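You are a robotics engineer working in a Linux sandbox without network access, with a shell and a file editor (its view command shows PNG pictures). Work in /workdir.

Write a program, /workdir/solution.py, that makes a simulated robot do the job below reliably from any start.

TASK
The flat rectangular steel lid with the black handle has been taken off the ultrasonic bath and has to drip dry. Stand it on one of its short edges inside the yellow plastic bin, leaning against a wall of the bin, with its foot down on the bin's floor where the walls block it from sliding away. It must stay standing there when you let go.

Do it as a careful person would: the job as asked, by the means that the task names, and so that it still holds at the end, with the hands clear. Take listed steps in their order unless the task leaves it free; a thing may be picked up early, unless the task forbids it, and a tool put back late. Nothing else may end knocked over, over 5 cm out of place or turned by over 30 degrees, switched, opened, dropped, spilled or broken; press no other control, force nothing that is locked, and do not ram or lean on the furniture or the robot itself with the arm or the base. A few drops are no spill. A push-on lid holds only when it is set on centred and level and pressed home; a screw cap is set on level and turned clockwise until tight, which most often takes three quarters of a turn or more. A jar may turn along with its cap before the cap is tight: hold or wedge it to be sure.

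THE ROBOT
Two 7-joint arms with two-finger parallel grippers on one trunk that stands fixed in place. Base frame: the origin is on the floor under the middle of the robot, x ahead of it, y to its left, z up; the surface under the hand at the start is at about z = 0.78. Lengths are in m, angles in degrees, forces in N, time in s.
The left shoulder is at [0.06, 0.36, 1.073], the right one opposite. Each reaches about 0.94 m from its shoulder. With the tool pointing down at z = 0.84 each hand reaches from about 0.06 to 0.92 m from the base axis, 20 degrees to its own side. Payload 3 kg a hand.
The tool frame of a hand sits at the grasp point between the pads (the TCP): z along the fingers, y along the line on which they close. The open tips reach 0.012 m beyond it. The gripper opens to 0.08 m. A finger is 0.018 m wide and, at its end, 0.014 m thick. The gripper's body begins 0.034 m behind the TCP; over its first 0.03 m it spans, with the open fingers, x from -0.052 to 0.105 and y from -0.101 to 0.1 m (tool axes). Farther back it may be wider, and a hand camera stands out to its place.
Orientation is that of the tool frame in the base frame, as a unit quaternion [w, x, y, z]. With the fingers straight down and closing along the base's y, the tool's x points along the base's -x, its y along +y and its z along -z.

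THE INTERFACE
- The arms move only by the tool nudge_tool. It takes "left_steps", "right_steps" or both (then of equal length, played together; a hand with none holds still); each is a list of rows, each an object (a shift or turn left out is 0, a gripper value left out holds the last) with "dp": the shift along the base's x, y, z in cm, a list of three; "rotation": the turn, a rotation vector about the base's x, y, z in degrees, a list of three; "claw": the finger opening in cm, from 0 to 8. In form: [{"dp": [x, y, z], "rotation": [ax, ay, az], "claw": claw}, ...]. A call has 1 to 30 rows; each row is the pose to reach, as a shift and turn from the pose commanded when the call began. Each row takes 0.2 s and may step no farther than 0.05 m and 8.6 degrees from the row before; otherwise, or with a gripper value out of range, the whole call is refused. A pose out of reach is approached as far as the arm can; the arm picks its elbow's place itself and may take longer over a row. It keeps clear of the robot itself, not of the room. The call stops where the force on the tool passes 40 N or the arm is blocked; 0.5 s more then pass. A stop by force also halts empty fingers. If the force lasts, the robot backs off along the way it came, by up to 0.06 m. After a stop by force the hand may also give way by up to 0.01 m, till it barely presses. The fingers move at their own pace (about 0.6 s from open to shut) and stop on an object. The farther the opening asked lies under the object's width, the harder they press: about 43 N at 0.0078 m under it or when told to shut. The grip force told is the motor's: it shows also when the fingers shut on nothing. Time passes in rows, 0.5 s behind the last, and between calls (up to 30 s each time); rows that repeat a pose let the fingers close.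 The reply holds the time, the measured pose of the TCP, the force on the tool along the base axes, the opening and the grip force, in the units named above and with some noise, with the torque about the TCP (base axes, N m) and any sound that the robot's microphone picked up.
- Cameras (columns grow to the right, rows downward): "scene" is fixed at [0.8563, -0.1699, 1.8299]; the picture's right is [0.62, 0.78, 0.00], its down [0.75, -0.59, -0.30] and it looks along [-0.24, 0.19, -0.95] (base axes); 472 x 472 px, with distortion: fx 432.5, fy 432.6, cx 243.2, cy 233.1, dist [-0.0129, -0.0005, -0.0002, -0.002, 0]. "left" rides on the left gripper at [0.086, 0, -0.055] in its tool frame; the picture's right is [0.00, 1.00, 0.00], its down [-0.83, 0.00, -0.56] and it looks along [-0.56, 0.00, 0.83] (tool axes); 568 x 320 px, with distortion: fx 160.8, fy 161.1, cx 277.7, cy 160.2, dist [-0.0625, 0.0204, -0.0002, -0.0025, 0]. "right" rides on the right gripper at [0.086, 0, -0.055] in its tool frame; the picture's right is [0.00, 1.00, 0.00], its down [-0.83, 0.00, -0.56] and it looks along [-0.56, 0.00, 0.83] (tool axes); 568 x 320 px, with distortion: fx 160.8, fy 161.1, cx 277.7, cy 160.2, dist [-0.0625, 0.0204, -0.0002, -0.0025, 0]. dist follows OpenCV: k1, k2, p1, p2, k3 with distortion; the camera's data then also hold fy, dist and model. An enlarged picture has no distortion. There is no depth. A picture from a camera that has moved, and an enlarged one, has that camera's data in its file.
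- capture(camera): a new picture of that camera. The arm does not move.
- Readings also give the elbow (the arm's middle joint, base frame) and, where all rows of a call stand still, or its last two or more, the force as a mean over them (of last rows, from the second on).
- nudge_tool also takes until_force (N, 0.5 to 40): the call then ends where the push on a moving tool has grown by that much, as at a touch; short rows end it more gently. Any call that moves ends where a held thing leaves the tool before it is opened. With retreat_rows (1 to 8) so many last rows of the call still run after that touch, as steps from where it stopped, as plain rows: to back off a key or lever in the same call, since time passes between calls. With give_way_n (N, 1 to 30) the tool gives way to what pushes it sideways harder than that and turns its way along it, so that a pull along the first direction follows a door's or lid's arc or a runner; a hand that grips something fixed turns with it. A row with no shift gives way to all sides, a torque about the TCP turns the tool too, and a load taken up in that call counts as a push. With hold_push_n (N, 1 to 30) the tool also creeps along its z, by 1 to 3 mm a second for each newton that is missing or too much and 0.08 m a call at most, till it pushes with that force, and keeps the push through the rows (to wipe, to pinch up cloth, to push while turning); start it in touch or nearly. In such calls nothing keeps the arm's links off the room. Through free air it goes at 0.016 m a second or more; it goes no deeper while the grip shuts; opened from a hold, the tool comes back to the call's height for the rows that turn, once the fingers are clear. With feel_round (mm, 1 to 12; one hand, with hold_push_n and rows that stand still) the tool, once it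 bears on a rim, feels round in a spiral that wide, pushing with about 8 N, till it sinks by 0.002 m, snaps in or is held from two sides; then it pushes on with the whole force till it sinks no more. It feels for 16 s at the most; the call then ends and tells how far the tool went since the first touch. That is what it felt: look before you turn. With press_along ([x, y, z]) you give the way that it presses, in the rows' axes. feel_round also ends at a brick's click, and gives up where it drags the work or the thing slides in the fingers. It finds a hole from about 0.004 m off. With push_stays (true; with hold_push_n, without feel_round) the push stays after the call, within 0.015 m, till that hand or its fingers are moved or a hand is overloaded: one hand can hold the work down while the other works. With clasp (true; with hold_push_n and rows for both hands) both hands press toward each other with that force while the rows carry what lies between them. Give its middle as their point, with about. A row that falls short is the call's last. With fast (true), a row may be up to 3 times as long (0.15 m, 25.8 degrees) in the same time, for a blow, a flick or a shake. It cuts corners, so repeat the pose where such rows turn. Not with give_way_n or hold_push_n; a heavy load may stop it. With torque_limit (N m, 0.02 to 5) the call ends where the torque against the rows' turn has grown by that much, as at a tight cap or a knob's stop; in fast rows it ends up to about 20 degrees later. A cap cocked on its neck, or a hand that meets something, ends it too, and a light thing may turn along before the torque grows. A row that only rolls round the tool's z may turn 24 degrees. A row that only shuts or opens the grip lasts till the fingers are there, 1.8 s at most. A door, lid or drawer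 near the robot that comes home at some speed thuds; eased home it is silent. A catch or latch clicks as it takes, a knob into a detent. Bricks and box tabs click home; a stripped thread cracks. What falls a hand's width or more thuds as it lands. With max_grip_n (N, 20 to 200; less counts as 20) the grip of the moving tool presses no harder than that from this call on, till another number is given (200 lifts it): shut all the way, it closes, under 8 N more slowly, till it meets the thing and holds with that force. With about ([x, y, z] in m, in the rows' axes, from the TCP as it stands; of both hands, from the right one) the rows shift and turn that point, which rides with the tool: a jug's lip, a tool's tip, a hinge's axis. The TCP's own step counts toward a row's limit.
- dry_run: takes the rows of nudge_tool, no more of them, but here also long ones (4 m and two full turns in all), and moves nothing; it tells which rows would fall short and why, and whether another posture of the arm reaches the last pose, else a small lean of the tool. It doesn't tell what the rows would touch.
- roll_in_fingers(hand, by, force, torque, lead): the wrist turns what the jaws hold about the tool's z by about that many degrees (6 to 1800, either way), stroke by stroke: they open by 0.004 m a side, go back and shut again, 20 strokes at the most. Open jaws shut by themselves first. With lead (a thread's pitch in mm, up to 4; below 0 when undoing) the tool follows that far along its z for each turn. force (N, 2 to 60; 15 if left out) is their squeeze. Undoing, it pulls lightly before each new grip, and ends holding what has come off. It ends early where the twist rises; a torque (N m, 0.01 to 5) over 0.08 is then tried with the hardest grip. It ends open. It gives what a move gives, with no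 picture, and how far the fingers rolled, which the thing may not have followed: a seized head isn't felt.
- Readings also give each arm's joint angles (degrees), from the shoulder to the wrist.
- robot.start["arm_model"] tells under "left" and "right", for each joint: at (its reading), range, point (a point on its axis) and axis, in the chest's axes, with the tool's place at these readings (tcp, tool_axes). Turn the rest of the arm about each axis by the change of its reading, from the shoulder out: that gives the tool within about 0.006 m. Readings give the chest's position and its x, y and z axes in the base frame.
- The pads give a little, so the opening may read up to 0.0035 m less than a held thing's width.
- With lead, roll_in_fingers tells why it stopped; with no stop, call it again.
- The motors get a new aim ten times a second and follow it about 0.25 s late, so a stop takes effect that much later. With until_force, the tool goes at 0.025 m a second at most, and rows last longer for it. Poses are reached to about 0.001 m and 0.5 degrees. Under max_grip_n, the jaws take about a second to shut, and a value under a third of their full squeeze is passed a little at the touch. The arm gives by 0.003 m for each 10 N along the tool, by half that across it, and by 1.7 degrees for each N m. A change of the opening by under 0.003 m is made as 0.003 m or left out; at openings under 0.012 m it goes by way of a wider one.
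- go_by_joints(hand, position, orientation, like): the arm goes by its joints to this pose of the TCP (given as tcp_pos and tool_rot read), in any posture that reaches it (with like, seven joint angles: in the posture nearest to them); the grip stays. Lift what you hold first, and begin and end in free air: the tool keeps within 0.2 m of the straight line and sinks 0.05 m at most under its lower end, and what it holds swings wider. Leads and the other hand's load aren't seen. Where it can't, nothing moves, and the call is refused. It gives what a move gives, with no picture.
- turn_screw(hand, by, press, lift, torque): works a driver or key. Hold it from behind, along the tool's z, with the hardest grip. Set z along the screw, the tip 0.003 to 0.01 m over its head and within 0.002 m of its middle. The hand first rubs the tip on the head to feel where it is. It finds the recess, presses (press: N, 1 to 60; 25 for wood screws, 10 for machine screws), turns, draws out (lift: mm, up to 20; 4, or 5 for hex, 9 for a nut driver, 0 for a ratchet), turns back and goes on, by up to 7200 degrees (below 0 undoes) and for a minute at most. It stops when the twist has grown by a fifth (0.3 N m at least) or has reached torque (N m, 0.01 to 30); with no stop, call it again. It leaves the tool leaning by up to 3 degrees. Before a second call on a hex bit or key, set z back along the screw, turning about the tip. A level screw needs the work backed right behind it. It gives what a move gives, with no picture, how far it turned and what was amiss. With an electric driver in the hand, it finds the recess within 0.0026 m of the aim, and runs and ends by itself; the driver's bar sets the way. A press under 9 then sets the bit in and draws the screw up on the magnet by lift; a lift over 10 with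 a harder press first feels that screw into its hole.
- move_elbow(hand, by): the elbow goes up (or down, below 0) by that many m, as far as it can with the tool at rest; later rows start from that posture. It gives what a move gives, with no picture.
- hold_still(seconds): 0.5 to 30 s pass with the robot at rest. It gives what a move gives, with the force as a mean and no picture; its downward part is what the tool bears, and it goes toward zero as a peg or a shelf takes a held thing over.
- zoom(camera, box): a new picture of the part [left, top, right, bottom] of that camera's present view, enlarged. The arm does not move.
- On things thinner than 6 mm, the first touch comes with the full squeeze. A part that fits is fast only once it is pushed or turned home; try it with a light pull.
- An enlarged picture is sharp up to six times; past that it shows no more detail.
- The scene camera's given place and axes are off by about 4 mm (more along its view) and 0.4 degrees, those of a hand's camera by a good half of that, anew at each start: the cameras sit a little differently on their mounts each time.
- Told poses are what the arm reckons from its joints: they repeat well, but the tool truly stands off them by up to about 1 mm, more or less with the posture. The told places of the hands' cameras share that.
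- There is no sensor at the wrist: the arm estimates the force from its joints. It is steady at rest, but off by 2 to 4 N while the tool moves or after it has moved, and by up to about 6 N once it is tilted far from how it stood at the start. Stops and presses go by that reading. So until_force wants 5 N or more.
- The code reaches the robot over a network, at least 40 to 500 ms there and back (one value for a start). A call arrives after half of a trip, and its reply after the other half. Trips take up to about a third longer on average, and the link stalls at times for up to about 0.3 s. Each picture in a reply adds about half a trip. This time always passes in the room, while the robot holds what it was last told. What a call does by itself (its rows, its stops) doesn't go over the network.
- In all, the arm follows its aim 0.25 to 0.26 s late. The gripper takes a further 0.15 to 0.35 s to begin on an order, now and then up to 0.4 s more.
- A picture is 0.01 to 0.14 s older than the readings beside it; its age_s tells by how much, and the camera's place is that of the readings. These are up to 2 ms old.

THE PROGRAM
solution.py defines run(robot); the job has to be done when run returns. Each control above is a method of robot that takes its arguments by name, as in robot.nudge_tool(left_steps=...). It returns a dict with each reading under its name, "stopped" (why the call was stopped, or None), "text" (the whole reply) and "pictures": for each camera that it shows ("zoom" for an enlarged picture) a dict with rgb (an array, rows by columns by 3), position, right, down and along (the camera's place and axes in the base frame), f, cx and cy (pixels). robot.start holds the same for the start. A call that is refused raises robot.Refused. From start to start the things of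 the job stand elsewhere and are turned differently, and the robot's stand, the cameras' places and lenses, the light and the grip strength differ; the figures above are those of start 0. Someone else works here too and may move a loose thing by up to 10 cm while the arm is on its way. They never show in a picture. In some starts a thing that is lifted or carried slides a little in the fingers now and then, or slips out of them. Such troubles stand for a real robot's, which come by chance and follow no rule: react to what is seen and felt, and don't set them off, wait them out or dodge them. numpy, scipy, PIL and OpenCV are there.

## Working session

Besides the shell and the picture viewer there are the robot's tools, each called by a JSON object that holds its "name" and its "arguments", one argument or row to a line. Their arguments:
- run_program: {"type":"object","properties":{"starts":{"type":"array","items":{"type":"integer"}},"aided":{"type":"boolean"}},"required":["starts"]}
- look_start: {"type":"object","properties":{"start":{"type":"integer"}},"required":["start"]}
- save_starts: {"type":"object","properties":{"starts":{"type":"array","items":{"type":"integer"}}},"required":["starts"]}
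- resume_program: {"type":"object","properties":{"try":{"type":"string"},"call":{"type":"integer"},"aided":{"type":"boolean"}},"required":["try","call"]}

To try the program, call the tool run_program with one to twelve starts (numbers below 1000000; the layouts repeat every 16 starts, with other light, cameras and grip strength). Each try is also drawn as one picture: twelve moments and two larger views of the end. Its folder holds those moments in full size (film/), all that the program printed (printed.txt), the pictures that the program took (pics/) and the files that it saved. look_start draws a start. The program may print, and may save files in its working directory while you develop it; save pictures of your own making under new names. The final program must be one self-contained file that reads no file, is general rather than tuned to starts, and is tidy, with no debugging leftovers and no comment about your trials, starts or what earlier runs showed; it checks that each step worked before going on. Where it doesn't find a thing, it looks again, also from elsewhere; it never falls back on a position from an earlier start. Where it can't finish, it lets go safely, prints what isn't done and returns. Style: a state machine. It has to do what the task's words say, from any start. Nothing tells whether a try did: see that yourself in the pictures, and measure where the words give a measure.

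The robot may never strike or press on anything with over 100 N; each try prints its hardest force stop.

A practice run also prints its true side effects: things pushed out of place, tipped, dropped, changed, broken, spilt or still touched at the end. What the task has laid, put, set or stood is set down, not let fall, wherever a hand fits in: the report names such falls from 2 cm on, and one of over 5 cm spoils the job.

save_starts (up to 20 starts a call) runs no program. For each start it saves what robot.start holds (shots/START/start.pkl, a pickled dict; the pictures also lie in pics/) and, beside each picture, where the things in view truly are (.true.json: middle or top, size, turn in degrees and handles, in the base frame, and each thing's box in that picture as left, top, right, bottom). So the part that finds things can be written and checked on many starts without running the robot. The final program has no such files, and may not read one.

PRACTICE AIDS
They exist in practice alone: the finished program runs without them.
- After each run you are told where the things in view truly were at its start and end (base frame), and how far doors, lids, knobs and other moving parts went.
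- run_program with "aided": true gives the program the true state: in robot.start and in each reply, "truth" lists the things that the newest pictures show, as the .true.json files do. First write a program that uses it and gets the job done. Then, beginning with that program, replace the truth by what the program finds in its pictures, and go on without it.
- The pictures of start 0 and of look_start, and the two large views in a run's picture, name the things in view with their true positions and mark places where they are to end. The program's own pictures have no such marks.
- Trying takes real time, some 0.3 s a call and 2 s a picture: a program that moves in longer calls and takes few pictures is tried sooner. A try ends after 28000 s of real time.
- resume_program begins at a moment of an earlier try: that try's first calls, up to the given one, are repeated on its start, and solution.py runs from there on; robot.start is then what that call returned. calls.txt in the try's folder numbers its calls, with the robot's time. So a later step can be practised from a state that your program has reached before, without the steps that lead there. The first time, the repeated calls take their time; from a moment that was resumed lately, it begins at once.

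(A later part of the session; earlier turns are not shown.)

```bash
cd /workdir; cat src/g_job.py
```

```text
# ---------------------------------------------------------------- the job

# Shifts of the hands from their places of rest, to look from elsewhere.
LOOKOUTS = ({}, {"left": shift(0.08, -0.10, -0.05), "right": shift(0.08, 0.16, -0.03)},
            {"left": shift(0.02, 0.06, 0.03), "right": shift(-0.08, -0.17, 0.03)})
EASING_OPENINGS = (0.010, 0.014, 0.019, 0.028)
FINGER_GAP = 0.005             # m; a lid that is nearer than this to an open finger may be leaning on it
LIKELY, SURE_HOLD, SURE_BIN, SURE_LID = 0.42, 0.50, 0.55, 0.62     # scores of a fit
PLAUSIBLE, CONVINCING = 0.50, 0.68                                 # the lid's score times its plainness
MOST_RETRIES = 2               # with the lid in a hand, before it is laid back
MOST_SEATINGS = 4              # in the bin, for each shifts it a little
MOST_BIN_SHIFT = 0.028         # m, by all seatings before the last
MOST_SETBACKS = 14             # in all

BOX = np.array(list(product((-1, 1), repeat=3)))


def round_lid(lid):
    return apply(lid, BOX * (LID_HALF + 0.02))


def round_bin(bin_pose):
    return apply(bin_pose, BOX * np.append(BIN_RIM_HALF + 0.015, BIN_HEIGHT / 2) + BIN_HEIGHT / 2 * Z)


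def lies_flat(lid):
    return lid[2, 3] < BENCH_Z + 0.008


def leans_in_bin(lid, bin_pose):
    """Does the lid lean, however low, with a short edge on the bin's floor?"""
    foot = apply(inverse(bin_pose) @ lid, LID_POINTS[:3] if slope(lid) > 0 else LID_POINTS[-3:])
    return (abs(slope(lid)) > 35 and np.all(np.abs(foot[:, 2] - BIN_FLOOR) < 0.014)
            and np.all(np.abs(foot[:, :2]) < BIN_INSIDE + 0.01))


def stands_in_bin(lid, bin_pose):
    return leans_in_bin(lid, bin_pose) and abs(slope(lid)) > 62


class Job:
    """The state machine.  Each state does one step, checks it, and returns the next state or None."""

    def __init__(self, robot):
        self.hands = Hands(robot)
        self.eyes = Eyes(robot, self.hands)
        self.bin = self.lid = self.bench = self.plan = None
        self.lay_down = None                   # where the lid last lay flat on the bench
        self.holder = self.hold = None         # the hand that has the lid, and its tool in the lid's frame
        self.seatings = []                     # where the bin stood before each
        self.setbacks = self.retries = 0

    # States

    def survey(self):
        """Find the bin and the lid, from elsewhere if need be."""
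        for lookout in LOOKOUTS:
            self.all_home()
            for hand, step in lookout.items():
                self.hands.drive(hand, step @ self.hands.tool(hand), FREE)
            if self.find_both():
                break
        else:
            raise Trouble("the bin and the lid are not both in sight")
        self.all_home()
        return self.finish if self.seatings and stands_in_bin(self.lid, self.bin) else self.choose

    def choose(self):
        """Choose the hands' parts, their grips and the place where the lid changes hands."""
        may_go_on = self.setbacks <= MOST_SETBACKS and self.may_seat()
        self.plan = self.planner().whole_job(self.lid) if may_go_on else None
        if self.plan is None:
            if leans_in_bin(self.lid, self.bin):
                return self.finish
            return self.fetch if may_go_on else self.give_up
        self.lid, self.retries = self.plan.lid, 0
        return self.grasp

    def fetch(self):
        """Pull a lid that lies too far for a grip nearer, with the fingertips on its plate."""
        drag = self.planner().dragging(self.lid) if lies_flat(self.lid) else None
        if drag is None:
            raise Trouble("the arms cannot get the lid from where it lies")
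        self.hands.fingers(drag.hand, 0.0)
        self.hands.swing(drag.hand, drag.first @ STAND_OFF)
        self.measure_lying_lid()
        self.hands.drive(drag.hand, drag.first, CAREFUL, until_force=TOUCH)
        self.hands.press(drag.hand)
        pull = shift(*(drag.last - drag.first)[:3, 3])
        self.hands.drive(drag.hand, pull @ self.hands.tool(drag.hand), GENTLE, **PRESS_DOWN)
        self.hands.withdraw(drag.hand)
        self.setbacks += 1
        return self.survey

    def grasp(self):
        """Take the lid by its handle, looking on the way whether it is still there."""
        hand, grip = self.plan.giver, self.plan.grip
        self.hands.fingers(hand, HANDLE_OPENING)
        self.hands.swing(hand, self.lid @ grip @ STAND_OFF)
        self.eyes.calibrate(self.measure_lying_lid())
        self.hands.move(hand, self.lid @ grip @ STAND_OFF, CAREFUL)
        self.hands.drive(hand, self.lid @ grip, CAREFUL, until_force=TOUCH)
        self.measure_lying_lid()
        if not self.hands.is_at(hand, self.lid @ grip, 0.009, 8):
            raise Trouble("the handle is not between the fingers")
        self.take(hand, grip)
        return self.lift

    def lift(self):
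        self.bear(lifted(self.lid, self.bin), CAREFUL)
        self.bear(self.plan.meeting, LOADED)
        return self.hand_over

    def hand_over(self):
        self.pass_to(OTHER[self.plan.giver], self.plan.pinch, PLATE_OPENING)
        return self.carry

    def carry(self):
        """Find the bin once more, bring the lid over it, and send the free hand to where its camera sees both."""
        views = [self.eyes.whole(camera) for camera in CAMERAS]
        if not self.find_bin(views, self.held_lid()):
            raise Trouble("the bin is not in sight")
        corner = self.planner().best_corner(self.holder, self.hold)
        if corner is None:
            return self.put_back
        self.bear(across_corner(self.bin, corner, OVER_BIN), LOADED)
        viewpoint = self.planner().viewpoint(self.holder, self.hold, corner)
        if viewpoint is not None:
            self.hands.swing(OTHER[self.holder], viewpoint)
        return self.lower

    def lower(self):
        """Bring the foot down into the bin, clear of its walls."""
        self.bring_to(OVER_BIN, CAREFUL)
        self.bring_to(LOW_IN_BIN, CAREFUL)
        return self.seat

    def seat(self):
        """Bring the foot against both walls, and feel for the bin's floor."""
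        self.seatings.append(self.bin)
        self.bring_to(SEATED, GENTLE)
        goal = shift(z=-SEATED.height - 0.014) @ self.hands.tool(self.holder)
        in_the_air = self.hands.upward_force(self.holder)
        self.hands.drive(self.holder, goal, FEELING, until_force=TOUCH)
        touched = self.hands.readings["stopped"] or self.hands.upward_force(self.holder) > in_the_air + TOUCH / 2
        self.measure_over_bin()
        if not (touched and stands_in_bin(self.held_lid(), self.bin)):
            raise Trouble("the lid's foot is not on the bin's floor")
        return self.loosen

    def loosen(self):
        """Open the fingers little by little, and see whether the lid settles on the wall or tips on to a finger."""
        self.lid = self.held_lid()
        for opening in (*EASING_OPENINGS, PLATE_OPENING):
            self.hands.fingers(self.holder, opening)
        self.hands.wait(1)
        fit = fit_standing_lid(self.eyes.close_ups(round_lid(self.lid)), [self.lid], self.bin)
        if score(fit) < SURE_LID:
            return self.release
        self.lid = fit.pose
        off_middle = abs((inverse(self.lid) @ self.hands.tool(self.holder))[2, 3])
        tipping = PLATE_OPENING / 2 - off_middle - LID_HALF[2] < FINGER_GAP
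        return self.take_up if tipping and self.may_seat() else self.release

    def take_up(self):
        """Pinch the tipping lid again and draw it off the floor and the walls."""
        print("The lid does not rest on the wall; it is seated again.")
        for opening in reversed(EASING_OPENINGS[1:]):
            self.hands.fingers(self.holder, opening)
        self.take(self.holder, self.hold)
        self.bear(shift(z=SEATED.height) @ self.held_lid(), GENTLE)
        self.bring_to(LOW_IN_BIN, GENTLE)
        return self.seat

    def release(self):
        self.hands.go_home(OTHER[self.holder])
        self.leave()
        return self.check

    def check(self):
        """See that the lid stands by itself."""
        self.hands.wait(2)
        views = self.eyes.close_ups(np.concatenate([round_lid(self.lid), round_bin(self.bin)]))
        lid, bin_fit = fit_standing_lid(views, [self.lid], self.bin), fit_bin(views, self.bin, self.lid)
        self.lid = lid.pose
        stands = score(lid) > SURE_LID and score(bin_fit) > SURE_BIN and stands_in_bin(lid.pose, bin_fit.pose)
        return self.finish if stands else self.survey

    def finish(self):
        print(f"Done: the lid leans in the bin, {90 - abs(slope(self.lid)):.0f} degrees from upright.")

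    def recover(self):
        """Clear the empty hands away, then go on from where the lid now is."""
        self.hands.wait(1)
        if self.holder and not self.hands.holds(self.holder):
            self.holder = None
        for hand in HANDS:
            if hand != self.holder:
                if self.hands.readings[f"{hand}_width"] < HANDLE_OPENING / 2:
                    self.hands.fingers(hand, HANDLE_OPENING)
                self.hands.withdraw(hand)
        if self.holder is None:
            return self.give_up if self.setbacks > MOST_SETBACKS else self.survey
        self.bear(raised(self.held_lid()), CAREFUL)
        self.bear(self.plan.meeting, LOADED)
        self.retries += 1
        if self.retries > MOST_RETRIES or self.setbacks > MOST_SETBACKS:
            return self.put_back
        return self.hand_over if self.holder == self.plan.giver else self.carry

    def put_back(self):
        """Lay the lid flat on the bench again, to start afresh."""
        if self.holder != self.plan.giver:
            self.pass_to(self.plan.giver, self.plan.grip, HANDLE_OPENING)
        spots = np.array([self.lay_down, self.lay_down @ END_FOR_END])
        ways = self.planner().travel(self.holder, self.hands.joints()[self.holder], [spots @ self.hold])
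        spot = spots[ways.cost.argmin()]
        self.bear(raised(spot), LOADED)
        self.put_down()
        self.setbacks += 1
        return self.survey

    def give_up(self):
        if self.holder:
            self.put_down()
        print("Not done: the lid does not stand in the bin.")

    def after(self, state, trouble):
        """The state that follows on a trouble."""
        print(f"Setback in {state.__name__}: {trouble}")
        self.setbacks += 3 if state in (self.survey, self.fetch) else 1
        if state == self.give_up:
            return print("Not done: the lid does not stand in the bin.")
        return self.give_up if self.setbacks > MOST_SETBACKS + 2 else self.recover

    # Looking

    def planner(self):
        return Planner(self.hands.arms, self.hands.joints(), self.bin, self.bench)

    def held_lid(self):
        return self.hands.tool(self.holder) @ inverse(self.hold)

    def may_seat(self):
        return (len(self.seatings) < MOST_SEATINGS
                and all(apart(before, self.bin)[0] < MOST_BIN_SHIFT for before in self.seatings))

    def find_bin(self, views, lid=None, least=SURE_BIN):
        for guess in bin_guesses(views, self.bin):
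            fit = fit_bin_either_way(views, guess, lid)
            if score(fit) > least:
                self.bin = fit.pose
                return True
        return False

    def find_lid(self, views):
        """Look closely at each place where the lid may be, and take the most convincing one."""
        best, lid = PLAUSIBLE, None
        for guess in lid_guesses(views, self.bin):
            rough = fit_lying_lid(views, guess, self.bin)
            if score(rough) * plainness(views, rough.pose, self.bin) > LIKELY:
                close_ups = self.eyes.close_ups(round_lid(rough.pose))
                fit = fit_lying_lid(close_ups, rough.pose, self.bin)
                belief = score(fit) * plainness(close_ups, fit.pose, self.bin)
                if score(fit) > SURE_LID and belief > best:
                    best, lid = belief, fit.pose
            if best > CONVINCING:
                break
        self.lid = lid
        return lid is not None

    def find_both(self):
        views = [self.eyes.whole(camera) for camera in CAMERAS]
        if not (self.find_bin(views, least=LIKELY) and self.find_lid(views) and self.find_bin(views, self.lid)):
            return False
        self.bench = Bench(views[0], self.bin, self.lid)
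        if self.lay_down is None or lies_flat(self.lid):
            self.lay_down = laid_flat(self.lid)
        return True

    def measure_lying_lid(self):
        fit = fit_lying_lid(self.eyes.close_ups(round_lid(self.lid)), self.lid, self.bin)
        if score(fit) < SURE_LID:
            raise Trouble("the lid is no longer where it lay")
        self.lid = fit.pose
        return fit

    def measure_hold(self, views):
        tool = self.hands.tool(self.holder)
        fit = fit_held_lid(views, tool, self.hold, self.bin)
        if score(fit) < SURE_HOLD:
            raise Trouble("the lid is not seen in the fingers")
        self.hold = inverse(fit.pose) @ tool

    def measure_over_bin(self):
        views = self.eyes.close_ups(np.concatenate([round_lid(self.held_lid()), round_bin(self.bin)]))
        self.measure_hold(views)
        fit = fit_bin_either_way(views, self.bin, self.held_lid())
        if score(fit) < SURE_BIN:
            raise Trouble("the bin is no longer where it stood")
        self.bin = fit.pose

    # Handling

    def all_home(self):
        for hand in HANDS:
            self.hands.go_home(hand)

    def take(self, hand, hold):
        self.hands.fingers(hand, 0.0)
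        if not self.hands.holds(hand):
            raise Trouble(f"the {hand} hand did not get hold of the lid")
        self.holder, self.hold = hand, hold

    def bear(self, lid, pace, **options):
        """Move the held lid to a pose."""
        self.hands.move(self.holder, lid @ self.hold, pace, load=apply(inverse(self.hold), LID_POINTS), **options)
        if not self.hands.holds(self.holder):
            raise Trouble("the lid has slipped out")

    def bring_to(self, stance, pace):
        """Measure the held lid and the bin, then move to a stance across the corner that the lid faces."""
        self.measure_over_bin()
        self.bear(across_corner(self.bin, corner_faced(self.held_lid(), self.bin), stance), pace, until_force=TOUCH)

    def pass_to(self, hand, hold, opening):
        """The free hand takes the lid; only then the other lets go and leaves."""
        giver = self.holder
        self.hands.fingers(hand, opening)
        self.measure_hold(self.eyes.close_ups(round_lid(self.held_lid())))
        self.hands.swing(hand, self.held_lid() @ hold @ STAND_OFF)
        self.measure_hold(self.eyes.close_ups(round_lid(self.held_lid())))
        self.hands.move(hand, self.held_lid() @ hold @ STAND_OFF, CAREFUL)
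        self.hands.move(hand, self.held_lid() @ hold, CAREFUL, until_force=TOUCH)
        self.take(hand, hold)
        self.hands.fingers(giver, HANDLE_OPENING)
        self.hands.withdraw(giver)
        if not self.hands.holds(hand):
            raise Trouble("the lid has slipped out")

    def put_down(self):
        """Lower the held lid till it touches, and leave it there."""
        height = apply(self.held_lid(), LID_POINTS)[:, 2].min() - BENCH_Z
        goal = shift(z=-height - 0.002) @ self.hands.tool(self.holder)
        self.hands.drive(self.holder, goal, CAREFUL, until_force=TOUCH)
        self.hands.fingers(self.holder, HANDLE_OPENING)
        self.leave()

    def leave(self):
        hand, self.holder = self.holder, None
        self.hands.withdraw(hand)


def run(robot):
    job = Job(robot)
    state = job.survey
    while state:
        try:
            state = state()
        except (Trouble, robot.Refused) as trouble:
            state = job.after(state, trouble)
```

```bash
cd /workdir; cp dev/solution_v5.py solution.py; cat src/a_head.py src/c_plan.py
```

```text
"""Stand the bath lid on a short edge in the yellow bin.

The lid is wider than the bin, so it stands upright only on the skew: its foot cuts across a
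corner of the bin, where both walls block it, and it leans on the opposite long wall.  One hand
lifts it by the handle and hands it to the other, which pinches its top edge and so stays outside
the bin while it sets the lid down.

Frames.  Lid: origin in the middle of the plate, x along its length toward the end that will be
on top, z toward the handle.  Bin: origin under its middle, x across it, y toward its back wall.
"""
from collections import namedtuple
from itertools import product

import cv2
import numpy as np
from scipy import ndimage
from scipy.spatial.transform import Rotation

HANDS = ("left", "right")
OTHER = {"left": "right", "right": "left"}

BENCH_Z = 0.78
LOW_THINGS_Z = 0.91            # the bin and the loose things on the bench stay under this height
LOW_DEPTH = 0.34               # farther back than this from the bench's front edge stand tall machines

SHELF_X, SHELF_Y = 0.42, 0.487  # shelves stand at the robot's left, behind this x and beyond this y

LID_HALF = np.array([0.131, 0.084, 0.003])
LID_BEVEL = 0.0005
BAR_HEIGHT, BAR_HALF, BAR_RADIUS, BAR_BEND = 0.024, 0.041, 0.004, 0.010

BIN_HEIGHT, BIN_FLOOR, BIN_LIP = 0.125, 0.004, 0.069
BIN_RIM_HALF = np.array([0.0738, 0.1172])
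BIN_BASE_HALF = np.array([0.0688, 0.1120])
BIN_INSIDE = np.array([0.071, 0.112])       # from the middle to the inner faces of the walls

X, Y, Z = np.eye(3)


# ---------------------------------------------------------------- poses

def unit(vectors):
    return vectors / np.maximum(np.linalg.norm(vectors, axis=-1, keepdims=True), 1e-9)


def dot(first, second):
    return np.sum(first * second, axis=-1)


def shift(x=0.0, y=0.0, z=0.0):
    pose = np.eye(4)
    pose[:3, 3] = x, y, z
    return pose


def turn(axis, degrees):
    pose = np.eye(4)
    pose[:3, :3] = Rotation.from_rotvec(axis * np.radians(degrees)).as_matrix()
    return pose


def inverse(pose):
    return np.linalg.inv(pose)


def apply(pose, points):
    """Points (m, 3) of a frame, for one pose or a stack of poses."""
    return points @ np.swapaxes(pose[..., :3, :3], -1, -2) + pose[..., None, :3, 3]


def turn_between(first, second):
    """Rotation vectors, in base axes, that take the first orientations to the second."""
    change = second[..., :3, :3] @ np.swapaxes(first[..., :3, :3], -1, -2)
    return Rotation.from_matrix(change.reshape(-1, 3, 3)).as_rotvec().reshape(change.shape[:-1])


def apart(first, second):
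    """Distance in m and angle in degrees between poses."""
    return (np.linalg.norm(second[..., :3, 3] - first[..., :3, 3], axis=-1),
            np.degrees(np.linalg.norm(turn_between(first, second), axis=-1)))


def blend(first, second, part):
    """The poses that lie this part of the way along straight moves."""
    first, second = np.broadcast_arrays(first, second)
    step = Rotation.from_rotvec(part * turn_between(first, second).reshape(-1, 3)).as_matrix()
    pose = first + part * (second - first)
    pose[..., :3, :3] = step.reshape(pose.shape[:-2] + (3, 3)) @ first[..., :3, :3]
    return pose


def heading(pose):
    return np.degrees(np.arctan2(pose[1, 0], pose[0, 0]))


def slope(lid):
    return np.degrees(np.arcsin(np.clip(lid[2, 0], -1, 1)))


def box_distance(points, half):
    """Signed distance from points to a box about the origin."""
    out = np.abs(points) - half
    return np.linalg.norm(np.maximum(out, 0), axis=-1) + np.minimum(out.max(axis=-1), 0)


# ---------------------------------------------------------------- planning

TOOL_DOWN = turn(Y, 180)
STAND_OFF = shift(z=-0.07)     # tool poses begin and end this far back along the fingers
CARRY_Z = 0.925                # the lid's lowest edge while it is carried
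DRAG_LENGTH = 0.09
END_FOR_END = turn(Z, 180)
BIN_CORNERS = list(product((1, -1), repeat=2))
CLEAR_Z = 1.13                 # an empty hand rises this high before it goes home
HANDLE_OPENING, PLATE_OPENING = 0.032, 0.055
OPEN_TIPS = np.array([(x, y, 1) for x, y in product((1, -1), repeat=2)]) * (0.009, HANDLE_OPENING / 2 + 0.014, 0.012)

# skew: between the lid's foot and the bin's long walls; gaps: from its corners to the long wall and the end wall
# height: of the foot over the bin's floor
Stance = namedtuple("Stance", "skew slope gaps height")
OVER_BIN = Stance(33, 82, (0.015, 0.025), CARRY_Z - BENCH_Z)
LOW_IN_BIN = Stance(33, 82, (0.015, 0.025), 0.014)
SEATED = Stance(47.5, 78.5, (-0.0015, -0.005), 0.009)     # the light bin yields, so that both walls come to touch
STANDING = Stance(46, 78, (0.0, 0.0), 0.0)
SLID_DOWN = Stance(0, 41, (0.0, 0.012), 0.0)              # the whole foot lies against the long wall

LID_POINTS = np.array([(x, y, -1) for x in np.linspace(-1, 1, 7) for y in (-1, 0, 1)]) * LID_HALF

# tool: the tool's pose in the lid's frame
Grip = namedtuple("Grip", "tool cost")
# joints: the giver's, with the lid lifted
Picking = namedtuple("Picking", "lid grip joints cost")
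# approach, placing: the taker's balls on those ways
Taking = namedtuple("Taking", "pinch approach placing cost")
# The giver lifts the lid with the grip and brings it to the meeting pose, where the other hand pinches it.
Plan = namedtuple("Plan", "giver lid grip meeting pinch cost")
# first, last: tool poses with the fingertips on the plate
Drag = namedtuple("Drag", "hand first last cost")


def handle_grip(pitch, roll, spin):
    """A grip on the handle's bar, drawn back where the open fingertips would scrape the plate."""
    tool = shift(z=BAR_HEIGHT - 0.002) @ turn(X, roll) @ turn(Y, pitch) @ turn(Z, spin) @ TOOL_DOWN
    scrape = max(LID_HALF[2] + 0.001 - apply(tool, OPEN_TIPS)[:, 2].min(), 0.0)
    return Grip(tool @ shift(z=scrape / tool[2, 2]), 0.8 * (pitch / 30) ** 2 + 3 * (roll / 20) ** 2)


def handle_grips():
    """The hand may lean along the bar (pitch) or across it (roll) for more reach."""
    return [handle_grip(*angles) for angles in product((0, 12, -12, 24, -24, 34, -34), (0, 10, -10, 20, -20), (0, 180))]


def edge_pinches():
    """Pinches of the plate in the middle of its top edge or, where it holds less well, at a top corner."""
    depth = 0.019
    places = [(0, angle) for angle in (0, 12, -12, 24, -24)]
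    places += [(side, side * angle) for side in (1, -1) for angle in range(0, 91, 15)]
    return [Grip(shift(LID_HALF[0] - depth, side * (LID_HALF[1] - depth)) @ turn(Z, angle) @ turn(Y, -90)
                 @ turn(Z, spin), 2.0 * abs(side))
            for (side, angle), spin in product(places, (90, -90))]


def across_corner(bin_pose, corner, stance):
    """The lid with its foot across a corner of the bin, leaning away from that corner."""
    skew, signs = np.radians(stance.skew), np.array(corner)
    x, y = signs * (BIN_INSIDE - stance.gaps - LID_HALF[1] * np.array([np.sin(skew), np.cos(skew)]))
    z = BIN_FLOOR + stance.height + 2 * LID_HALF[2] * np.cos(np.radians(stance.slope))
    toward = np.degrees(np.arctan2(-signs[1] * np.sin(skew), -signs[0] * np.cos(skew)))
    return bin_pose @ shift(x, y, z) @ turn(Z, toward) @ turn(Y, -stance.slope) @ shift(LID_HALF[0], 0, -LID_HALF[2])


def corner_faced(lid, bin_pose):
    return tuple(np.where((inverse(bin_pose) @ lid)[:2, 2] > 0, 1, -1))


def leaning_way(bin_pose, corner):
    return np.array([across_corner(bin_pose, corner, stance) for stance in (OVER_BIN, LOW_IN_BIN, SEATED)])


def laid_flat(lid):
    return shift(*lid[:2, 3], BENCH_Z + LID_HALF[2]) @ turn(Z, heading(lid))


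def raised(lid):
    return shift(z=max(CARRY_Z - apply(lid, LID_POINTS)[:, 2].min(), 0.0)) @ lid


def risen(tools):
    """Tool poses moved up, where they are lower, to the height from which a hand goes home."""
    tools = tools.copy()
    tools[..., 2, 3] = np.maximum(tools[..., 2, 3], CLEAR_Z)
    return tools


def bin_gap(points, bin_pose):
    local = apply(inverse(bin_pose), points) - BIN_HEIGHT / 2 * Z
    return box_distance(local, np.append(BIN_RIM_HALF, BIN_HEIGHT / 2))


def lifted(lid, bin_pose):
    """The lid raised from where it lies, and drawn off the bin if it could catch on the rim from outside."""
    beside = -0.02 < bin_gap(apply(lid, LID_POINTS), bin_pose).min() < 0.03
    return shift(*(0.02 * beside * unit(lid[:2, 3] - bin_pose[:2, 3]))) @ raised(lid)


def gap_cost(gap, least=0.004, ample=0.035):
    return np.where(gap < least, np.inf, 2 * np.maximum(1 - gap / ample, 0) ** 2)


def lid_gap(balls, lid):
    """Least gap between the balls (n, m, 3) of an arm and the lid with its handle."""
    local = apply(inverse(lid), balls)
    bar = box_distance(local - BAR_HEIGHT / 2 * Z, np.array([BAR_HALF, 0, BAR_HEIGHT / 2]) + BAR_RADIUS)
    return (np.minimum(box_distance(local, LID_HALF), bar) - BALL_RADII[:balls.shape[-2]]).min(axis=-1)


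def passing_gap(balls, lids):
    """For ways (n, moments, m, 3) of an arm, the least gap of each to its lid."""
    return np.min([lid_gap(moment, lids) for moment in np.swapaxes(balls, 0, 1)], axis=0)


def arms_gap(first, second):
    """Least gap between the balls of two arms, over all their moments."""
    between = first.reshape(-1, len(BALL_RADII), 1, 1, 3) - second.reshape(-1, len(BALL_RADII), 3)
    return (np.linalg.norm(between, axis=-1) - BALL_RADII[:, None, None] - BALL_RADII).min()


class Planner:
    """Chooses grips and poses that the arms can follow without touching anything."""

    def __init__(self, arms, joints, bin_pose, bench):
        self.arms, self.joints, self.bin, self.bench = arms, joints, bin_pose, bench

    def room_gap(self, points, radii):
        """Least gap from balls (n, ..., m, 3) to the bench, the shelves, the bin and the other things.

        The outlines of the other things are rough, so they make a way dear but never rule it out.  The gap to
        the shelves counts double, for the left elbow has to work close beside them.
        """
        shelves = np.hypot(np.maximum(points[..., 0] - SHELF_X, 0), np.maximum(SHELF_Y - points[..., 1], 0))
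        gaps = [np.minimum(bin_gap(points, self.bin), points[..., 2] - BENCH_Z) - radii, 2 * (shelves - radii),
                np.maximum(self.bench.gap(points) - radii, 0.008)]
        return np.minimum.reduce(gaps).reshape(len(points), -1).min(axis=1)

    def carry_cost(self, first, last, holds):
        """What it costs that a carried lid comes near the tall things between these tool poses."""
        lids = np.array([blend(first, last, part) @ inverse(holds) for part in np.linspace(0.1, 1, 6)])
        return gap_cost(self.bench.distances(apply(lids, LID_POINTS))[1].min(axis=(0, 2)) + 0.004, ample=0.05)

    def travel(self, hand, joints, goals, parts=5, holds=None):
        """Follow one straight move after the other, counting strain, nearness and turning."""
        arm, cost, extra, balls = self.arms[hand], 0.0, 0.0, []
        for goal in goals:
            joints = np.broadcast_to(joints, (len(goal), 7))
            first = arm.forward(joints)[0]
            extra = extra + 0.002 * apart(first, goal)[1]
            if holds is not None:
                extra = extra + self.carry_cost(first, goal, holds)
            joints, strain, swept = arm.follow(joints, goal, parts)
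            cost = np.maximum(cost, strain + gap_cost(self.room_gap(swept, BALL_RADII)))
            balls.append(swept)
        return Track(joints, cost + extra, np.concatenate(balls, axis=1))

    def meetings(self, keep=150):
        """Poses of the lid at which it can change hands, and their costs: best is free bench all round beneath it."""
        flat = np.array([shift(self.bench.edge + depth, y, BENCH_Z + 0.01) @ turn(Z, yaw)
                         for depth, y, yaw in product((0.08, 0.14), np.arange(-0.12, 0.27, 0.055), range(0, 360, 20))])
        ground = apply(flat, LID_POINTS)
        room = np.minimum(bin_gap(ground, self.bin), self.bench.distances(ground)[0]).min(axis=1)
        costs = (2.5 * np.maximum(1 - room / 0.04, 0).clip(0, 1.5) ** 2 + np.abs(flat[:, 1, 3] - self.bin[1, 3])
                 + 0.03 / (flat[:, 0, 3] - self.bench.edge))
        best = np.argsort(costs)[:keep]
        return np.array([raised(pose @ turn(Y, -30)) for pose in flat[best]]), costs[best]

    def corner_cost(self, corner):
        """The lid should lean over free bench and not toward the machines behind it."""
        rest = leaning_way(self.bin, corner)[-1]
        room = self.bench.distances(apply(rest, LID_POINTS[-3:]))[0].min()
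        return 8 * max(np.cos(np.radians(heading(rest))) - 0.2, 0) + gap_cost(room + 0.02)

    def placing(self, hand, joints, pinches, corners):
        """Carry the pinched lid into the bin, let go, and leave without touching it."""
        arm = self.arms[hand]
        ways = {corner: leaning_way(self.bin, corner) for corner in set(corners)}
        costs = {corner: self.corner_cost(corner) for corner in ways}
        lids = np.array([ways[corner] for corner in corners])
        over, low, seated = np.swapaxes(lids @ pinches[:, None], 0, 1)
        carry = self.travel(hand, joints, [over], 8, pinches)
        lower = self.travel(hand, carry.joints, [low, seated, seated @ STAND_OFF, risen(seated @ STAND_OFF)], 2)
        cost = np.maximum(carry.cost, lower.cost) + [costs[corner] for corner in corners]
        cost += gap_cost(passing_gap(arm.sweep(lower.joints, arm.rest), lids[:, -1]), 0.01, 0.04)
        return Track(lower.joints, cost, np.concatenate([carry.balls, lower.balls], axis=1))

    def best_corner(self, hand, pinch):
        cost = self.placing(hand, self.joints[hand], np.array([pinch] * len(BIN_CORNERS)), BIN_CORNERS).cost
        return BIN_CORNERS[cost.argmin()] if np.isfinite(cost.min()) else None

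    def viewpoint(self, holder, pinch, corner):
        """A pose from which the free hand's camera sees the face of the lid while it is set down, or None."""
        hand, lid = OTHER[holder], leaning_way(self.bin, corner)[0]
        working = self.placing(holder, self.joints[holder], pinch[None], [corner]).balls[0]
        tools = np.array([shift(*self.bin[:2, 3], CLEAR_Z) @ turn(Z, bearing) @ shift(-distance) @ turn(Y, -35)
                          for bearing, distance in product(range(-90, 91, 10), (0.25, 0.32, 0.39))]) @ TOOL_DOWN
        way = self.arms[hand].swing(self.joints[hand], tools)
        gaps = np.minimum(passing_gap(way.balls, lid), [arms_gap(balls, working) for balls in way.balls])
        sight = tools[:, :2, 3] - lid[:2, 3]
        cost = (way.cost + gap_cost(gaps, 0.05, 0.10) + gap_cost(self.room_gap(way.balls, BALL_RADII), 0.015)
                + 3 * (1 - np.abs(unit(sight) @ lid[:2, 2])) ** 2 + 2 * np.linalg.norm(sight, axis=1))
        return tools[cost.argmin()] if np.isfinite(cost.min()) else None

    def approach(self, hand, goals):
        """Swing to stand off the first tool poses, then go straight to them and to the others."""
        come = self.arms[hand].swing(self.joints[hand], goals[0] @ STAND_OFF)
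        track = self.travel(hand, come.joints, goals, 3)
        cost = np.maximum(come.cost + gap_cost(self.room_gap(come.balls, BALL_RADII)), track.cost)
        return Track(track.joints, cost + 0.15 * np.abs(come.joints - self.joints[hand]).max(axis=1),
                     np.concatenate([come.balls, track.balls], axis=1))

    def pickings(self, hand, lid, keep=10):
        """The easiest ways to take the lid by its handle and lift it."""
        ways = list(product((lid, lid @ END_FOR_END), handle_grips()))
        tools = np.array([pose @ grip.tool for pose, grip in ways])
        track = self.approach(hand, [tools, lifted(lid, self.bin) @ inverse(lid) @ tools])
        cost = track.cost + [grip.cost for _, grip in ways]
        cost[lid_gap(apply(tools, HAND_BALLS[:, :3]), np.array([pose for pose, _ in ways])) < 0.002] = np.inf
        return [Picking(ways[i][0], ways[i][1].tool, track.joints[i], cost[i])
                for i in np.argsort(cost)[:keep] if np.isfinite(cost[i])]

    def usable_pinches(self):
        """Pinches and corners of the bin that leave the gripper clear of the lid and, at the end, of the room."""
        found = []
        for pinch, corner in product(edge_pinches(), BIN_CORNERS):
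            balls = apply(pinch.tool, HAND_BALLS[:, :3])[None]
            if lid_gap(balls, np.eye(4))[0] > 0.0:
                placed = apply(leaning_way(self.bin, corner)[-1], balls)
                if np.isfinite(gap_cost(self.room_gap(placed, HAND_BALLS[:, 3])))[0]:
                    found.append((pinch, corner))
        return found

    def takings(self, hand, meetings):
        """For each meeting pose, ways to pinch the lid there and to set it in the bin, cheapest first."""
        ways = list(product(range(len(meetings)), self.usable_pinches()))
        where = np.array([index for index, _ in ways])
        pinches = np.array([pinch.tool for _, (pinch, _) in ways])
        corners = [corner for _, (_, corner) in ways]
        cost = np.array([pinch.cost for _, (pinch, _) in ways])
        tools = meetings[where] @ pinches
        rest = {corner: leaning_way(self.bin, corner)[-1] for corner in BIN_CORNERS}
        rests = np.array([rest[corner] for corner in corners]) @ pinches
        arm = self.arms[hand]
        near = np.flatnonzero(arm.may_reach(tools) & arm.may_reach(rests) & (apart(tools, rests)[1] < 130))
        if not len(near):
            return {}
        come = self.approach(hand, [tools[near]])
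        clear = passing_gap(come.balls[:, :SWEEP_PARTS], meetings[where[near]])
        cost[near] += come.cost + gap_cost(clear, 0.02, 0.05)
        good = np.isfinite(cost[near])
        if not good.any():
            return {}
        near, approach = near[good], come.balls[good]
        place = self.placing(hand, come.joints[good], pinches[near], [corners[i] for i in near])
        total = cost[near] + place.cost
        found = {}
        for i in np.argsort(total)[:np.isfinite(total).sum()]:
            found.setdefault(where[near[i]], []).append(Taking(pinches[near[i]], approach[i], place.balls[i], total[i]))
        return found

    def hand_over(self, giver, pickings):
        """The cheapest plan for a giver that has one of these pickings."""
        meetings, meeting_costs = self.meetings()
        takings = self.takings(OTHER[giver], meetings) if pickings else {}
        ways = list(product(pickings, takings))
        if not ways:
            return None
        where = [index for _, index in ways]
        grips = np.array([picking.grip for picking, _ in ways])
        tools = meetings[where] @ grips
        bring = self.travel(giver, np.array([picking.joints for picking, _ in ways]), [tools], 8, grips)
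        leave = self.travel(giver, bring.joints, [tools @ STAND_OFF], 2)
        home = self.arms[giver].sweep(leave.joints, self.arms[giver].rest)
        costs = bring.cost + leave.cost / 2 + meeting_costs[where]
        options = sorted(((costs[i] + picking.cost + taking.cost, i, n) for i, (picking, index) in enumerate(ways)
                          for n, taking in enumerate(takings[index][:14]) if np.isfinite(costs[i])))
        waiting = self.arms[OTHER[giver]].balls(self.joints[OTHER[giver]][None])
        best = None
        for cost, i, n in options[:1500]:
            if best and cost >= best.cost:
                break
            picking, index = ways[i]
            pinch, approach, placing, _ = takings[index][n]
            gap = min(arms_gap(bring.balls[i], waiting), arms_gap(approach, bring.balls[i, -1]),
                      arms_gap(np.concatenate([leave.balls[i], home[i]]), approach[-1]), arms_gap(placing, home[i, -1]))
            cost += gap_cost(gap, 0.02, 0.07) + gap_cost(lid_gap(home[i], meetings[index]).min())
            if np.isfinite(cost) and (best is None or cost < best.cost):
                best = Plan(giver, picking.lid, picking.grip, meetings[index], pinch, float(cost))
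        return best

    def whole_job(self, lid):
        plans = [self.hand_over(hand, self.pickings(hand, lid)) for hand in HANDS]
        return min(filter(None, plans), key=lambda plan: plan.cost, default=None)

    def dragging(self, lid):
        """The easiest way to pull a far lid toward a shoulder with the fingertips on its plate, or None."""
        drags = []
        for hand, aside in product(HANDS, range(-45, 46, 15)):
            x, y, _ = self.arms[hand].shoulder - lid[:3, 3]
            frame = shift(*lid[:3, 3]) @ turn(Z, np.degrees(np.arctan2(y, x)) + aside)
            out = np.min((LID_HALF[:2] - 0.025) / np.maximum(np.abs(frame[:3, 0] @ lid[:3, :2]), 1e-6))
            firsts = np.array([frame @ shift(out, 0, LID_HALF[2] + 0.018) @ turn(Z, -aside) @ turn(Y, pitch)
                               @ turn(Z, spin) @ TOOL_DOWN for pitch, spin in product((15, 25, 35, 45), (0, 180))])
            pull = shift(*(DRAG_LENGTH * frame[:3, 0]))
            swept = np.concatenate([apply(blend(lid, pull @ lid, part), LID_POINTS) for part in (0.5, 1)])
            room = np.minimum(bin_gap(swept, self.bin), np.maximum(self.bench.distances(swept)[0], 0.008)).min()
            costs = self.approach(hand, [firsts, pull @ firsts]).cost + gap_cost(room) + (aside / 45) ** 2
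            drags += [Drag(hand, first, pull @ first, cost) for first, cost in zip(firsts, costs) if np.isfinite(cost)]
        return min(drags, key=lambda drag: drag.cost, default=None)
```

```bash
cd /workdir; cat src/f_robot.py; cat dev/harness.py; cat dev/resume_loosen.py; cat dev/summ.py
```

```text
# ---------------------------------------------------------------- the robot's hands and eyes

class Trouble(Exception):
    """A step did not go as it should."""


# The longest shift and turn of one row.
Pace = namedtuple("Pace", "metres degrees")
FREE, LOADED, CAREFUL, GENTLE = Pace(0.035, 6), Pace(0.025, 5), Pace(0.015, 3), Pace(0.005, 1.5)
FEELING = Pace(0.0015, 0.5)

CAMERAS = ("scene", *HANDS)
TOUCH = 10                     # N
PRESS_DOWN = {"hold_push_n": 10, "press_along": [0, 0, -1]}


class Hands:
    """Moves the arms and keeps their latest readings."""

    def __init__(self, robot):
        self.robot, self.readings = robot, robot.start
        self.arms = {hand: Arm(robot.start, hand) for hand in HANDS}

    def tool(self, hand):
        w, x, y, z = self.readings[f"{hand}_tool_rot"]
        pose = shift(*self.readings[f"{hand}_tcp_pos"])
        pose[:3, :3] = Rotation.from_quat([x, y, z, w]).as_matrix()
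        return pose

    def joints(self):
        return {hand: np.radians(self.readings[f"{hand}_joint angles"]) for hand in HANDS}

    def holds(self, hand):
        return 0.003 < self.readings[f"{hand}_width"] < 0.012

    def upward_force(self, hand):
        return self.readings[f"{hand}_force"][2]

    def is_at(self, hand, goal, metres=0.006, degrees=3):
        distance, angle = apart(self.tool(hand), goal)
        return distance < metres and angle < degrees

    def balls(self):
        """Balls (x, y, z, radius) that cover both arms."""
        found = []
        for hand, joints in self.joints().items():
            fingers = finger_balls(self.readings[f"{hand}_width"])
            found.append(np.column_stack([self.arms[hand].balls(joints[None])[0], BALL_RADII]))
            found.append(np.column_stack([apply(self.tool(hand), fingers[:, :3]), fingers[:, 3]]))
        return np.concatenate(found)

    def wait(self, seconds):
        self.readings = self.robot.hold_still(seconds=seconds)

    def fingers(self, hand, opening):
        self.readings = self.robot.nudge_tool(**{f"{hand}_steps": [{"claw": 100 * opening}] * 2})

    def press(self, hand):
        self.readings = self.robot.nudge_tool(**{f"{hand}_steps": [{}] * 6}, **PRESS_DOWN)

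    def drive(self, hand, goal, pace, load=None, **options):
        """A straight move that starts and ends softly.  It arches where the load (points in the tool frame) dips."""
        tool = self.tool(hand)
        distance, angle = apart(tool, goal)
        count = min(int(max(distance / pace.metres, angle / pace.degrees)) + 2, 30)
        speeds = np.minimum(np.minimum(np.arange(count), np.arange(count)[::-1]) + 1, 3)
        aims = np.array([blend(tool, goal, part) for part in np.cumsum(speeds) / speeds.sum()])
        if load is not None:
            least = apply(np.array([tool, goal]), load)[..., 2].min()
            aims[:, 2, 3] += np.maximum(least - apply(aims, load)[..., 2].min(axis=1), 0)
        rows = [{"dp": (100 * (aim - tool)[:3, 3]).tolist(), "rotation": np.degrees(turn_between(tool, aim)).tolist()}
                for aim in aims]
        self.readings = self.robot.nudge_tool(**{f"{hand}_steps": rows}, **options)

    def check_arrival(self, hand, goal):
        if self.readings["stopped"] or not self.is_at(hand, goal):
            raise Trouble(f"the {hand} hand did not arrive: {self.readings['stopped'] or 'out of reach'}")

    def move(self, hand, goal, pace, **options):
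        """A straight move that has to arrive."""
        self.drive(hand, goal, pace, **options)
        self.check_arrival(hand, goal)

    def swing(self, hand, goal, posture=None):
        """Go through free air by the joints, which fixes the arm's posture at the end."""
        if posture is None:
            posture = self.arms[hand].swing(self.joints()[hand], goal[None]).joints[0]
        x, y, z, w = Rotation.from_matrix(goal[:3, :3]).as_quat().tolist()
        try:
            self.readings = self.robot.go_by_joints(hand=hand, position=goal[:3, 3].tolist(), orientation=[w, x, y, z],
                                                    like=np.degrees(posture).tolist())
        except self.robot.Refused:
            self.drive(hand, goal, FREE)
        self.check_arrival(hand, goal)

    def go_home(self, hand):
        arm = self.arms[hand]
        if np.degrees(np.abs(self.joints()[hand] - arm.rest)).max() > 8:
            self.swing(hand, arm.parked, arm.rest)

    def withdraw(self, hand):
        """Draw an empty hand back along its fingers, up, and out of the way."""
        if not self.is_at(hand, self.arms[hand].parked, 0.05, 20):
            self.drive(hand, self.tool(hand) @ STAND_OFF, CAREFUL)
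            if not self.is_at(hand, risen(self.tool(hand))):
                self.drive(hand, risen(self.tool(hand)), FREE)
        self.go_home(hand)


class Eyes:
    """Takes pictures, and learns from the hands' cameras how far the scene camera is off."""

    def __init__(self, robot, hands):
        self.robot, self.hands = robot, hands
        self.mounts = dict.fromkeys(HANDS, Mount(np.zeros(3), 0.0018, 0.005))
        self.mounts["scene"] = Mount(np.zeros(3), 0.004, 0.007)
        self.first_views = {camera: self.view(camera, robot.start["pictures"][camera]) for camera in CAMERAS}
        self.first_tools = {hand: hands.tool(hand) for hand in HANDS}

    def view(self, camera, picture):
        return View(camera, picture, self.hands.balls(), self.mounts[camera])

    def whole(self, camera):
        return self.view(camera, self.robot.capture(camera=camera)["pictures"][camera])

    def close_ups(self, points):
        """From each camera that has these points before it, the part of its picture round them."""
        views = []
        for camera, first in self.first_views.items():
            back = self.first_tools[camera] @ inverse(self.hands.tool(camera)) if camera in HANDS else np.eye(4)
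            box = first.box(apply(back, points))
            if box and np.max(np.subtract(box[2:], box[:2]) / first.size) > 0.75:
                views.append(self.whole(camera))
            elif box:
                views.append(self.view(camera, self.robot.zoom(camera=camera, box=box)["pictures"]["zoom"]))
        return views

    def calibrate(self, fit):
        correction = self.mounts["scene"].correction - fit.offsets.get("scene", 0.0)
        self.mounts["scene"] = Mount(correction, 0.0025, 0.002)


# ======== dev harness
import pickle, sys, time, traceback
class Proxy:
    def __init__(s,robot):
        s._r=robot; s.start=robot.start; s.Refused=robot.Refused; s.log=[('start',{},robot.start)]; s.T={}; s.cases=[]; s.upd(robot.start); s.clock=0
    def upd(s,r):
        t=r.get('truth')
        if t:
            for o in (t['things'] if isinstance(t,dict) else t): s.T[o['name']]=o
    def __getattr__(s,name):
        def f(**kw):
            r=getattr(s._r,name)(**kw); s.log.append((name,kw,r)); s.upd(r)
            if 'clock' in r:
                s.clock=r['clock']
                extra=[l for l in r['text'].split('\n') if l.strip() and not l.startswith(('left','right','clock','chest','stop','hardest'))]
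                hs=[h for h in HANDS if h+'_steps' in kw or kw.get('hand')==h]
                print(f'  #{len(s.log)-1} {name} t={s.clock}',*[f"{h} n={len(kw.get(h+'_steps',[]))} p={r[h+'_tcp_pos']} F={r[h+'_force']} w={r[h+'_width']} g={r[h+'_grasp_force']} q={np.round(r[h+'_joint angles']).astype(int).tolist()}" for h in hs],('like '+str(np.round(np.subtract(r[kw['hand']+'_joint angles'],kw['like'])).astype(int).tolist()) if 'like' in kw else ''),f"ey={r['left_elbow'][1]:.3f}" if 'left' in hs else '',r['stopped'] or '',*extra)
            return r
        return f
def _instrument(P):
    G=globals(); np.set_printoptions(precision=1,suppress=True,linewidth=200)
    def wrap(name,thing):
        f=G[name]
        def g(views,*a,**k):
            if G.get('_depth'): return f(views,*a,**k)
            G['_depth']=1
            try: r=f(views,*a,**k)
            finally: G['_depth']=0
            T=P.T.get(thing); e=''
            if len(views)>1: P.cases.append(dict(name=name,n=len(P.log)-1,views=[(v.camera,v.index,v.balls,tuple(v.mount)) for v in views],args=a,pose=r.pose,T=dict(P.T)))
            if T:
                c=apply(r.pose,np.array([[0,0,.0125 if thing=='bath lid' else .0625]]))[0]
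                e=f"ERR {1000*(c-T['centre'])} {(heading(r.pose)-T['yaw']+90)%180-90:.1f}"
            d=''
            if name=='fit_held_lid':
                c=inverse(a[0])@r.pose@a[1]; d=f'slid {1000*c[:3,3]} {np.degrees(turn_between(np.eye(4),c))}'
            if len(views)>1: print(f"    #{len(P.log)-1} {name} {''.join(v.camera[0] for v in views)} {score(r):.2f}",'/'.join(f'{r.match[k]:.2f}' for k in sorted(r.match)),np.round(r.pose[:3,3],3).tolist(),f'hd {heading(r.pose):.0f} sl {slope(r.pose):.1f}',d,e)
            return r
        G[name]=g
    for n in ('fit_lying_lid','fit_held_lid','fit_standing_lid'): wrap(n,'bath lid')
    wrap('fit_bin','parts bin')
    f0=Eyes.view
    def view(self,camera,picture):
        v=f0(self,camera,picture); v.index=len(P.log)-1; return v
    Eyes.view=view
    def st(name):
        f=getattr(Job,name)
        def g(self):
            print('STATE',name); t=time.process_time(); r=f(self)
            if name=='choose' and self.plan:
                p=self.plan; print(f"  PLAN {p.giver} cost {p.cost:.2f} gripz {np.round(p.grip[:3,2],2).tolist()} meet {np.round(p.meeting[:3,3],2).tolist()} yaw {heading(p.meeting):.0f} pinch {np.round(p.pinch[:2,3],3).tolist()} dir {np.round(p.pinch[:2,2],2).tolist()} edge {self.bench.edge:.3f} cpu {time.process_time()-t:.1f}")
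            return r
        g.__name__=name; setattr(Job,name,g)
    for n in 'survey choose fetch grasp lift hand_over carry lower seat loosen take_up release check recover put_back give_up'.split(): st(n)
_run=run
def run(robot):
    real=sys.stdout; sys.stdout=out=open('out.txt','w',buffering=1)
    P=Proxy(robot); _instrument(P)
    try: _run(P)
    except Exception: traceback.print_exc(file=out)
    finally:
        sys.stdout=real; out.close(); pickle.dump(P.log,open('log.pkl','wb')); pickle.dump(P.cases,open('cases.pkl','wb'))
        print(*[l.strip()[:90] for l in open('out.txt') if l.startswith(('The lid','Setback','Done','Not done','Traceback'))],sep=' | ')

# ---- start at the end of a touch-down, right hand holding
def _resumed(robot):
    job=Job(robot); job.holder='right'
    views=[job.eyes.whole(c) for c in CAMERAS]
    assert job.find_bin(views,least=LIKELY); tool=job.hands.tool('right')
    fits=[fit_lid(views,tool,IN_FINGERS,job.bin,inverse(g.tool)) for g in edge_pinches() if slope(tool@inverse(g.tool))>70 and stands_in_bin(tool@inverse(g.tool),job.bin)]
    best=max(fits,key=score); job.hold=inverse(best.pose)@tool; job.measure_over_bin(); job.lid=job.held_lid()
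    job.bench=Bench(views[0],job.bin,job.lid); job.seatings=[job.bin]
    state=job.loosen
    while state: state=state()
def run(robot):
    first=pickle.load(open('/workdir/shots/3/start.pkl','rb'))
    st=dict(first); st.update({k:v for k,v in robot.start.items() if k!='pictures'})
    st['pictures']={c:robot.capture(camera=c)['pictures'][c] for c in CAMERAS}
    class R:
        start=st; Refused=robot.Refused
        def __getattr__(s,n): return getattr(robot,n)
    global _run; _run=_resumed
    _harness(R())
import sys,glob,re
for d in sorted(glob.glob('/workdir/runs/'+sys.argv[1])):
    t=open(d+'/out.txt').read(); L=t.split('\n')
    ey=max(map(float,re.findall(r'ey=([\d.]+)',t)))
    def sc(name): 
        v=[float(x) for x in re.findall(name+r' \w+ ([\d.]+)',t)]; return v
    st=None; S={}
    for l in L:
        if l.startswith('STATE'): st=l.split()[1]
        m=re.search(r'(fit_\w+) \w+ ([\d.]+)',l)
        if m and st not in('survey','carry'): S.setdefault(m[1][4:8],[]).append(float(m[2]))
    slid=[np for np in re.findall(r'slid \[([^\]]*)\] \[([^\]]*)\]',t)]
    ms=max([max(abs(float(x)) for x in a.split()) for a,b in slid],default=0); mr=max([max(abs(float(x)) for x in b.split()) for a,b in slid],default=0)
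    F=max(sum(float(x)**2 for x in f.split(','))**.5 for f in re.findall(r'F=\[([^\]]*)\]',t))
    g=re.findall(r'w=0.00[5-9]\d* g=([\d.]+)',t)
    print(d.split('/')[-1],f'ey {ey:.3f} F {F:.0f} g {g[0] if g else None} slid {ms:.0f}mm {mr:.0f}deg',{k:min(v) for k,v in S.items()},re.findall(r'PLAN (\w)\w+ cost ([\d.]+)',t),'LEANT' if 'leant' in t else '','STOP' if 'force stop' in t else '','FETCH' if 'fetch' in t else '')
```

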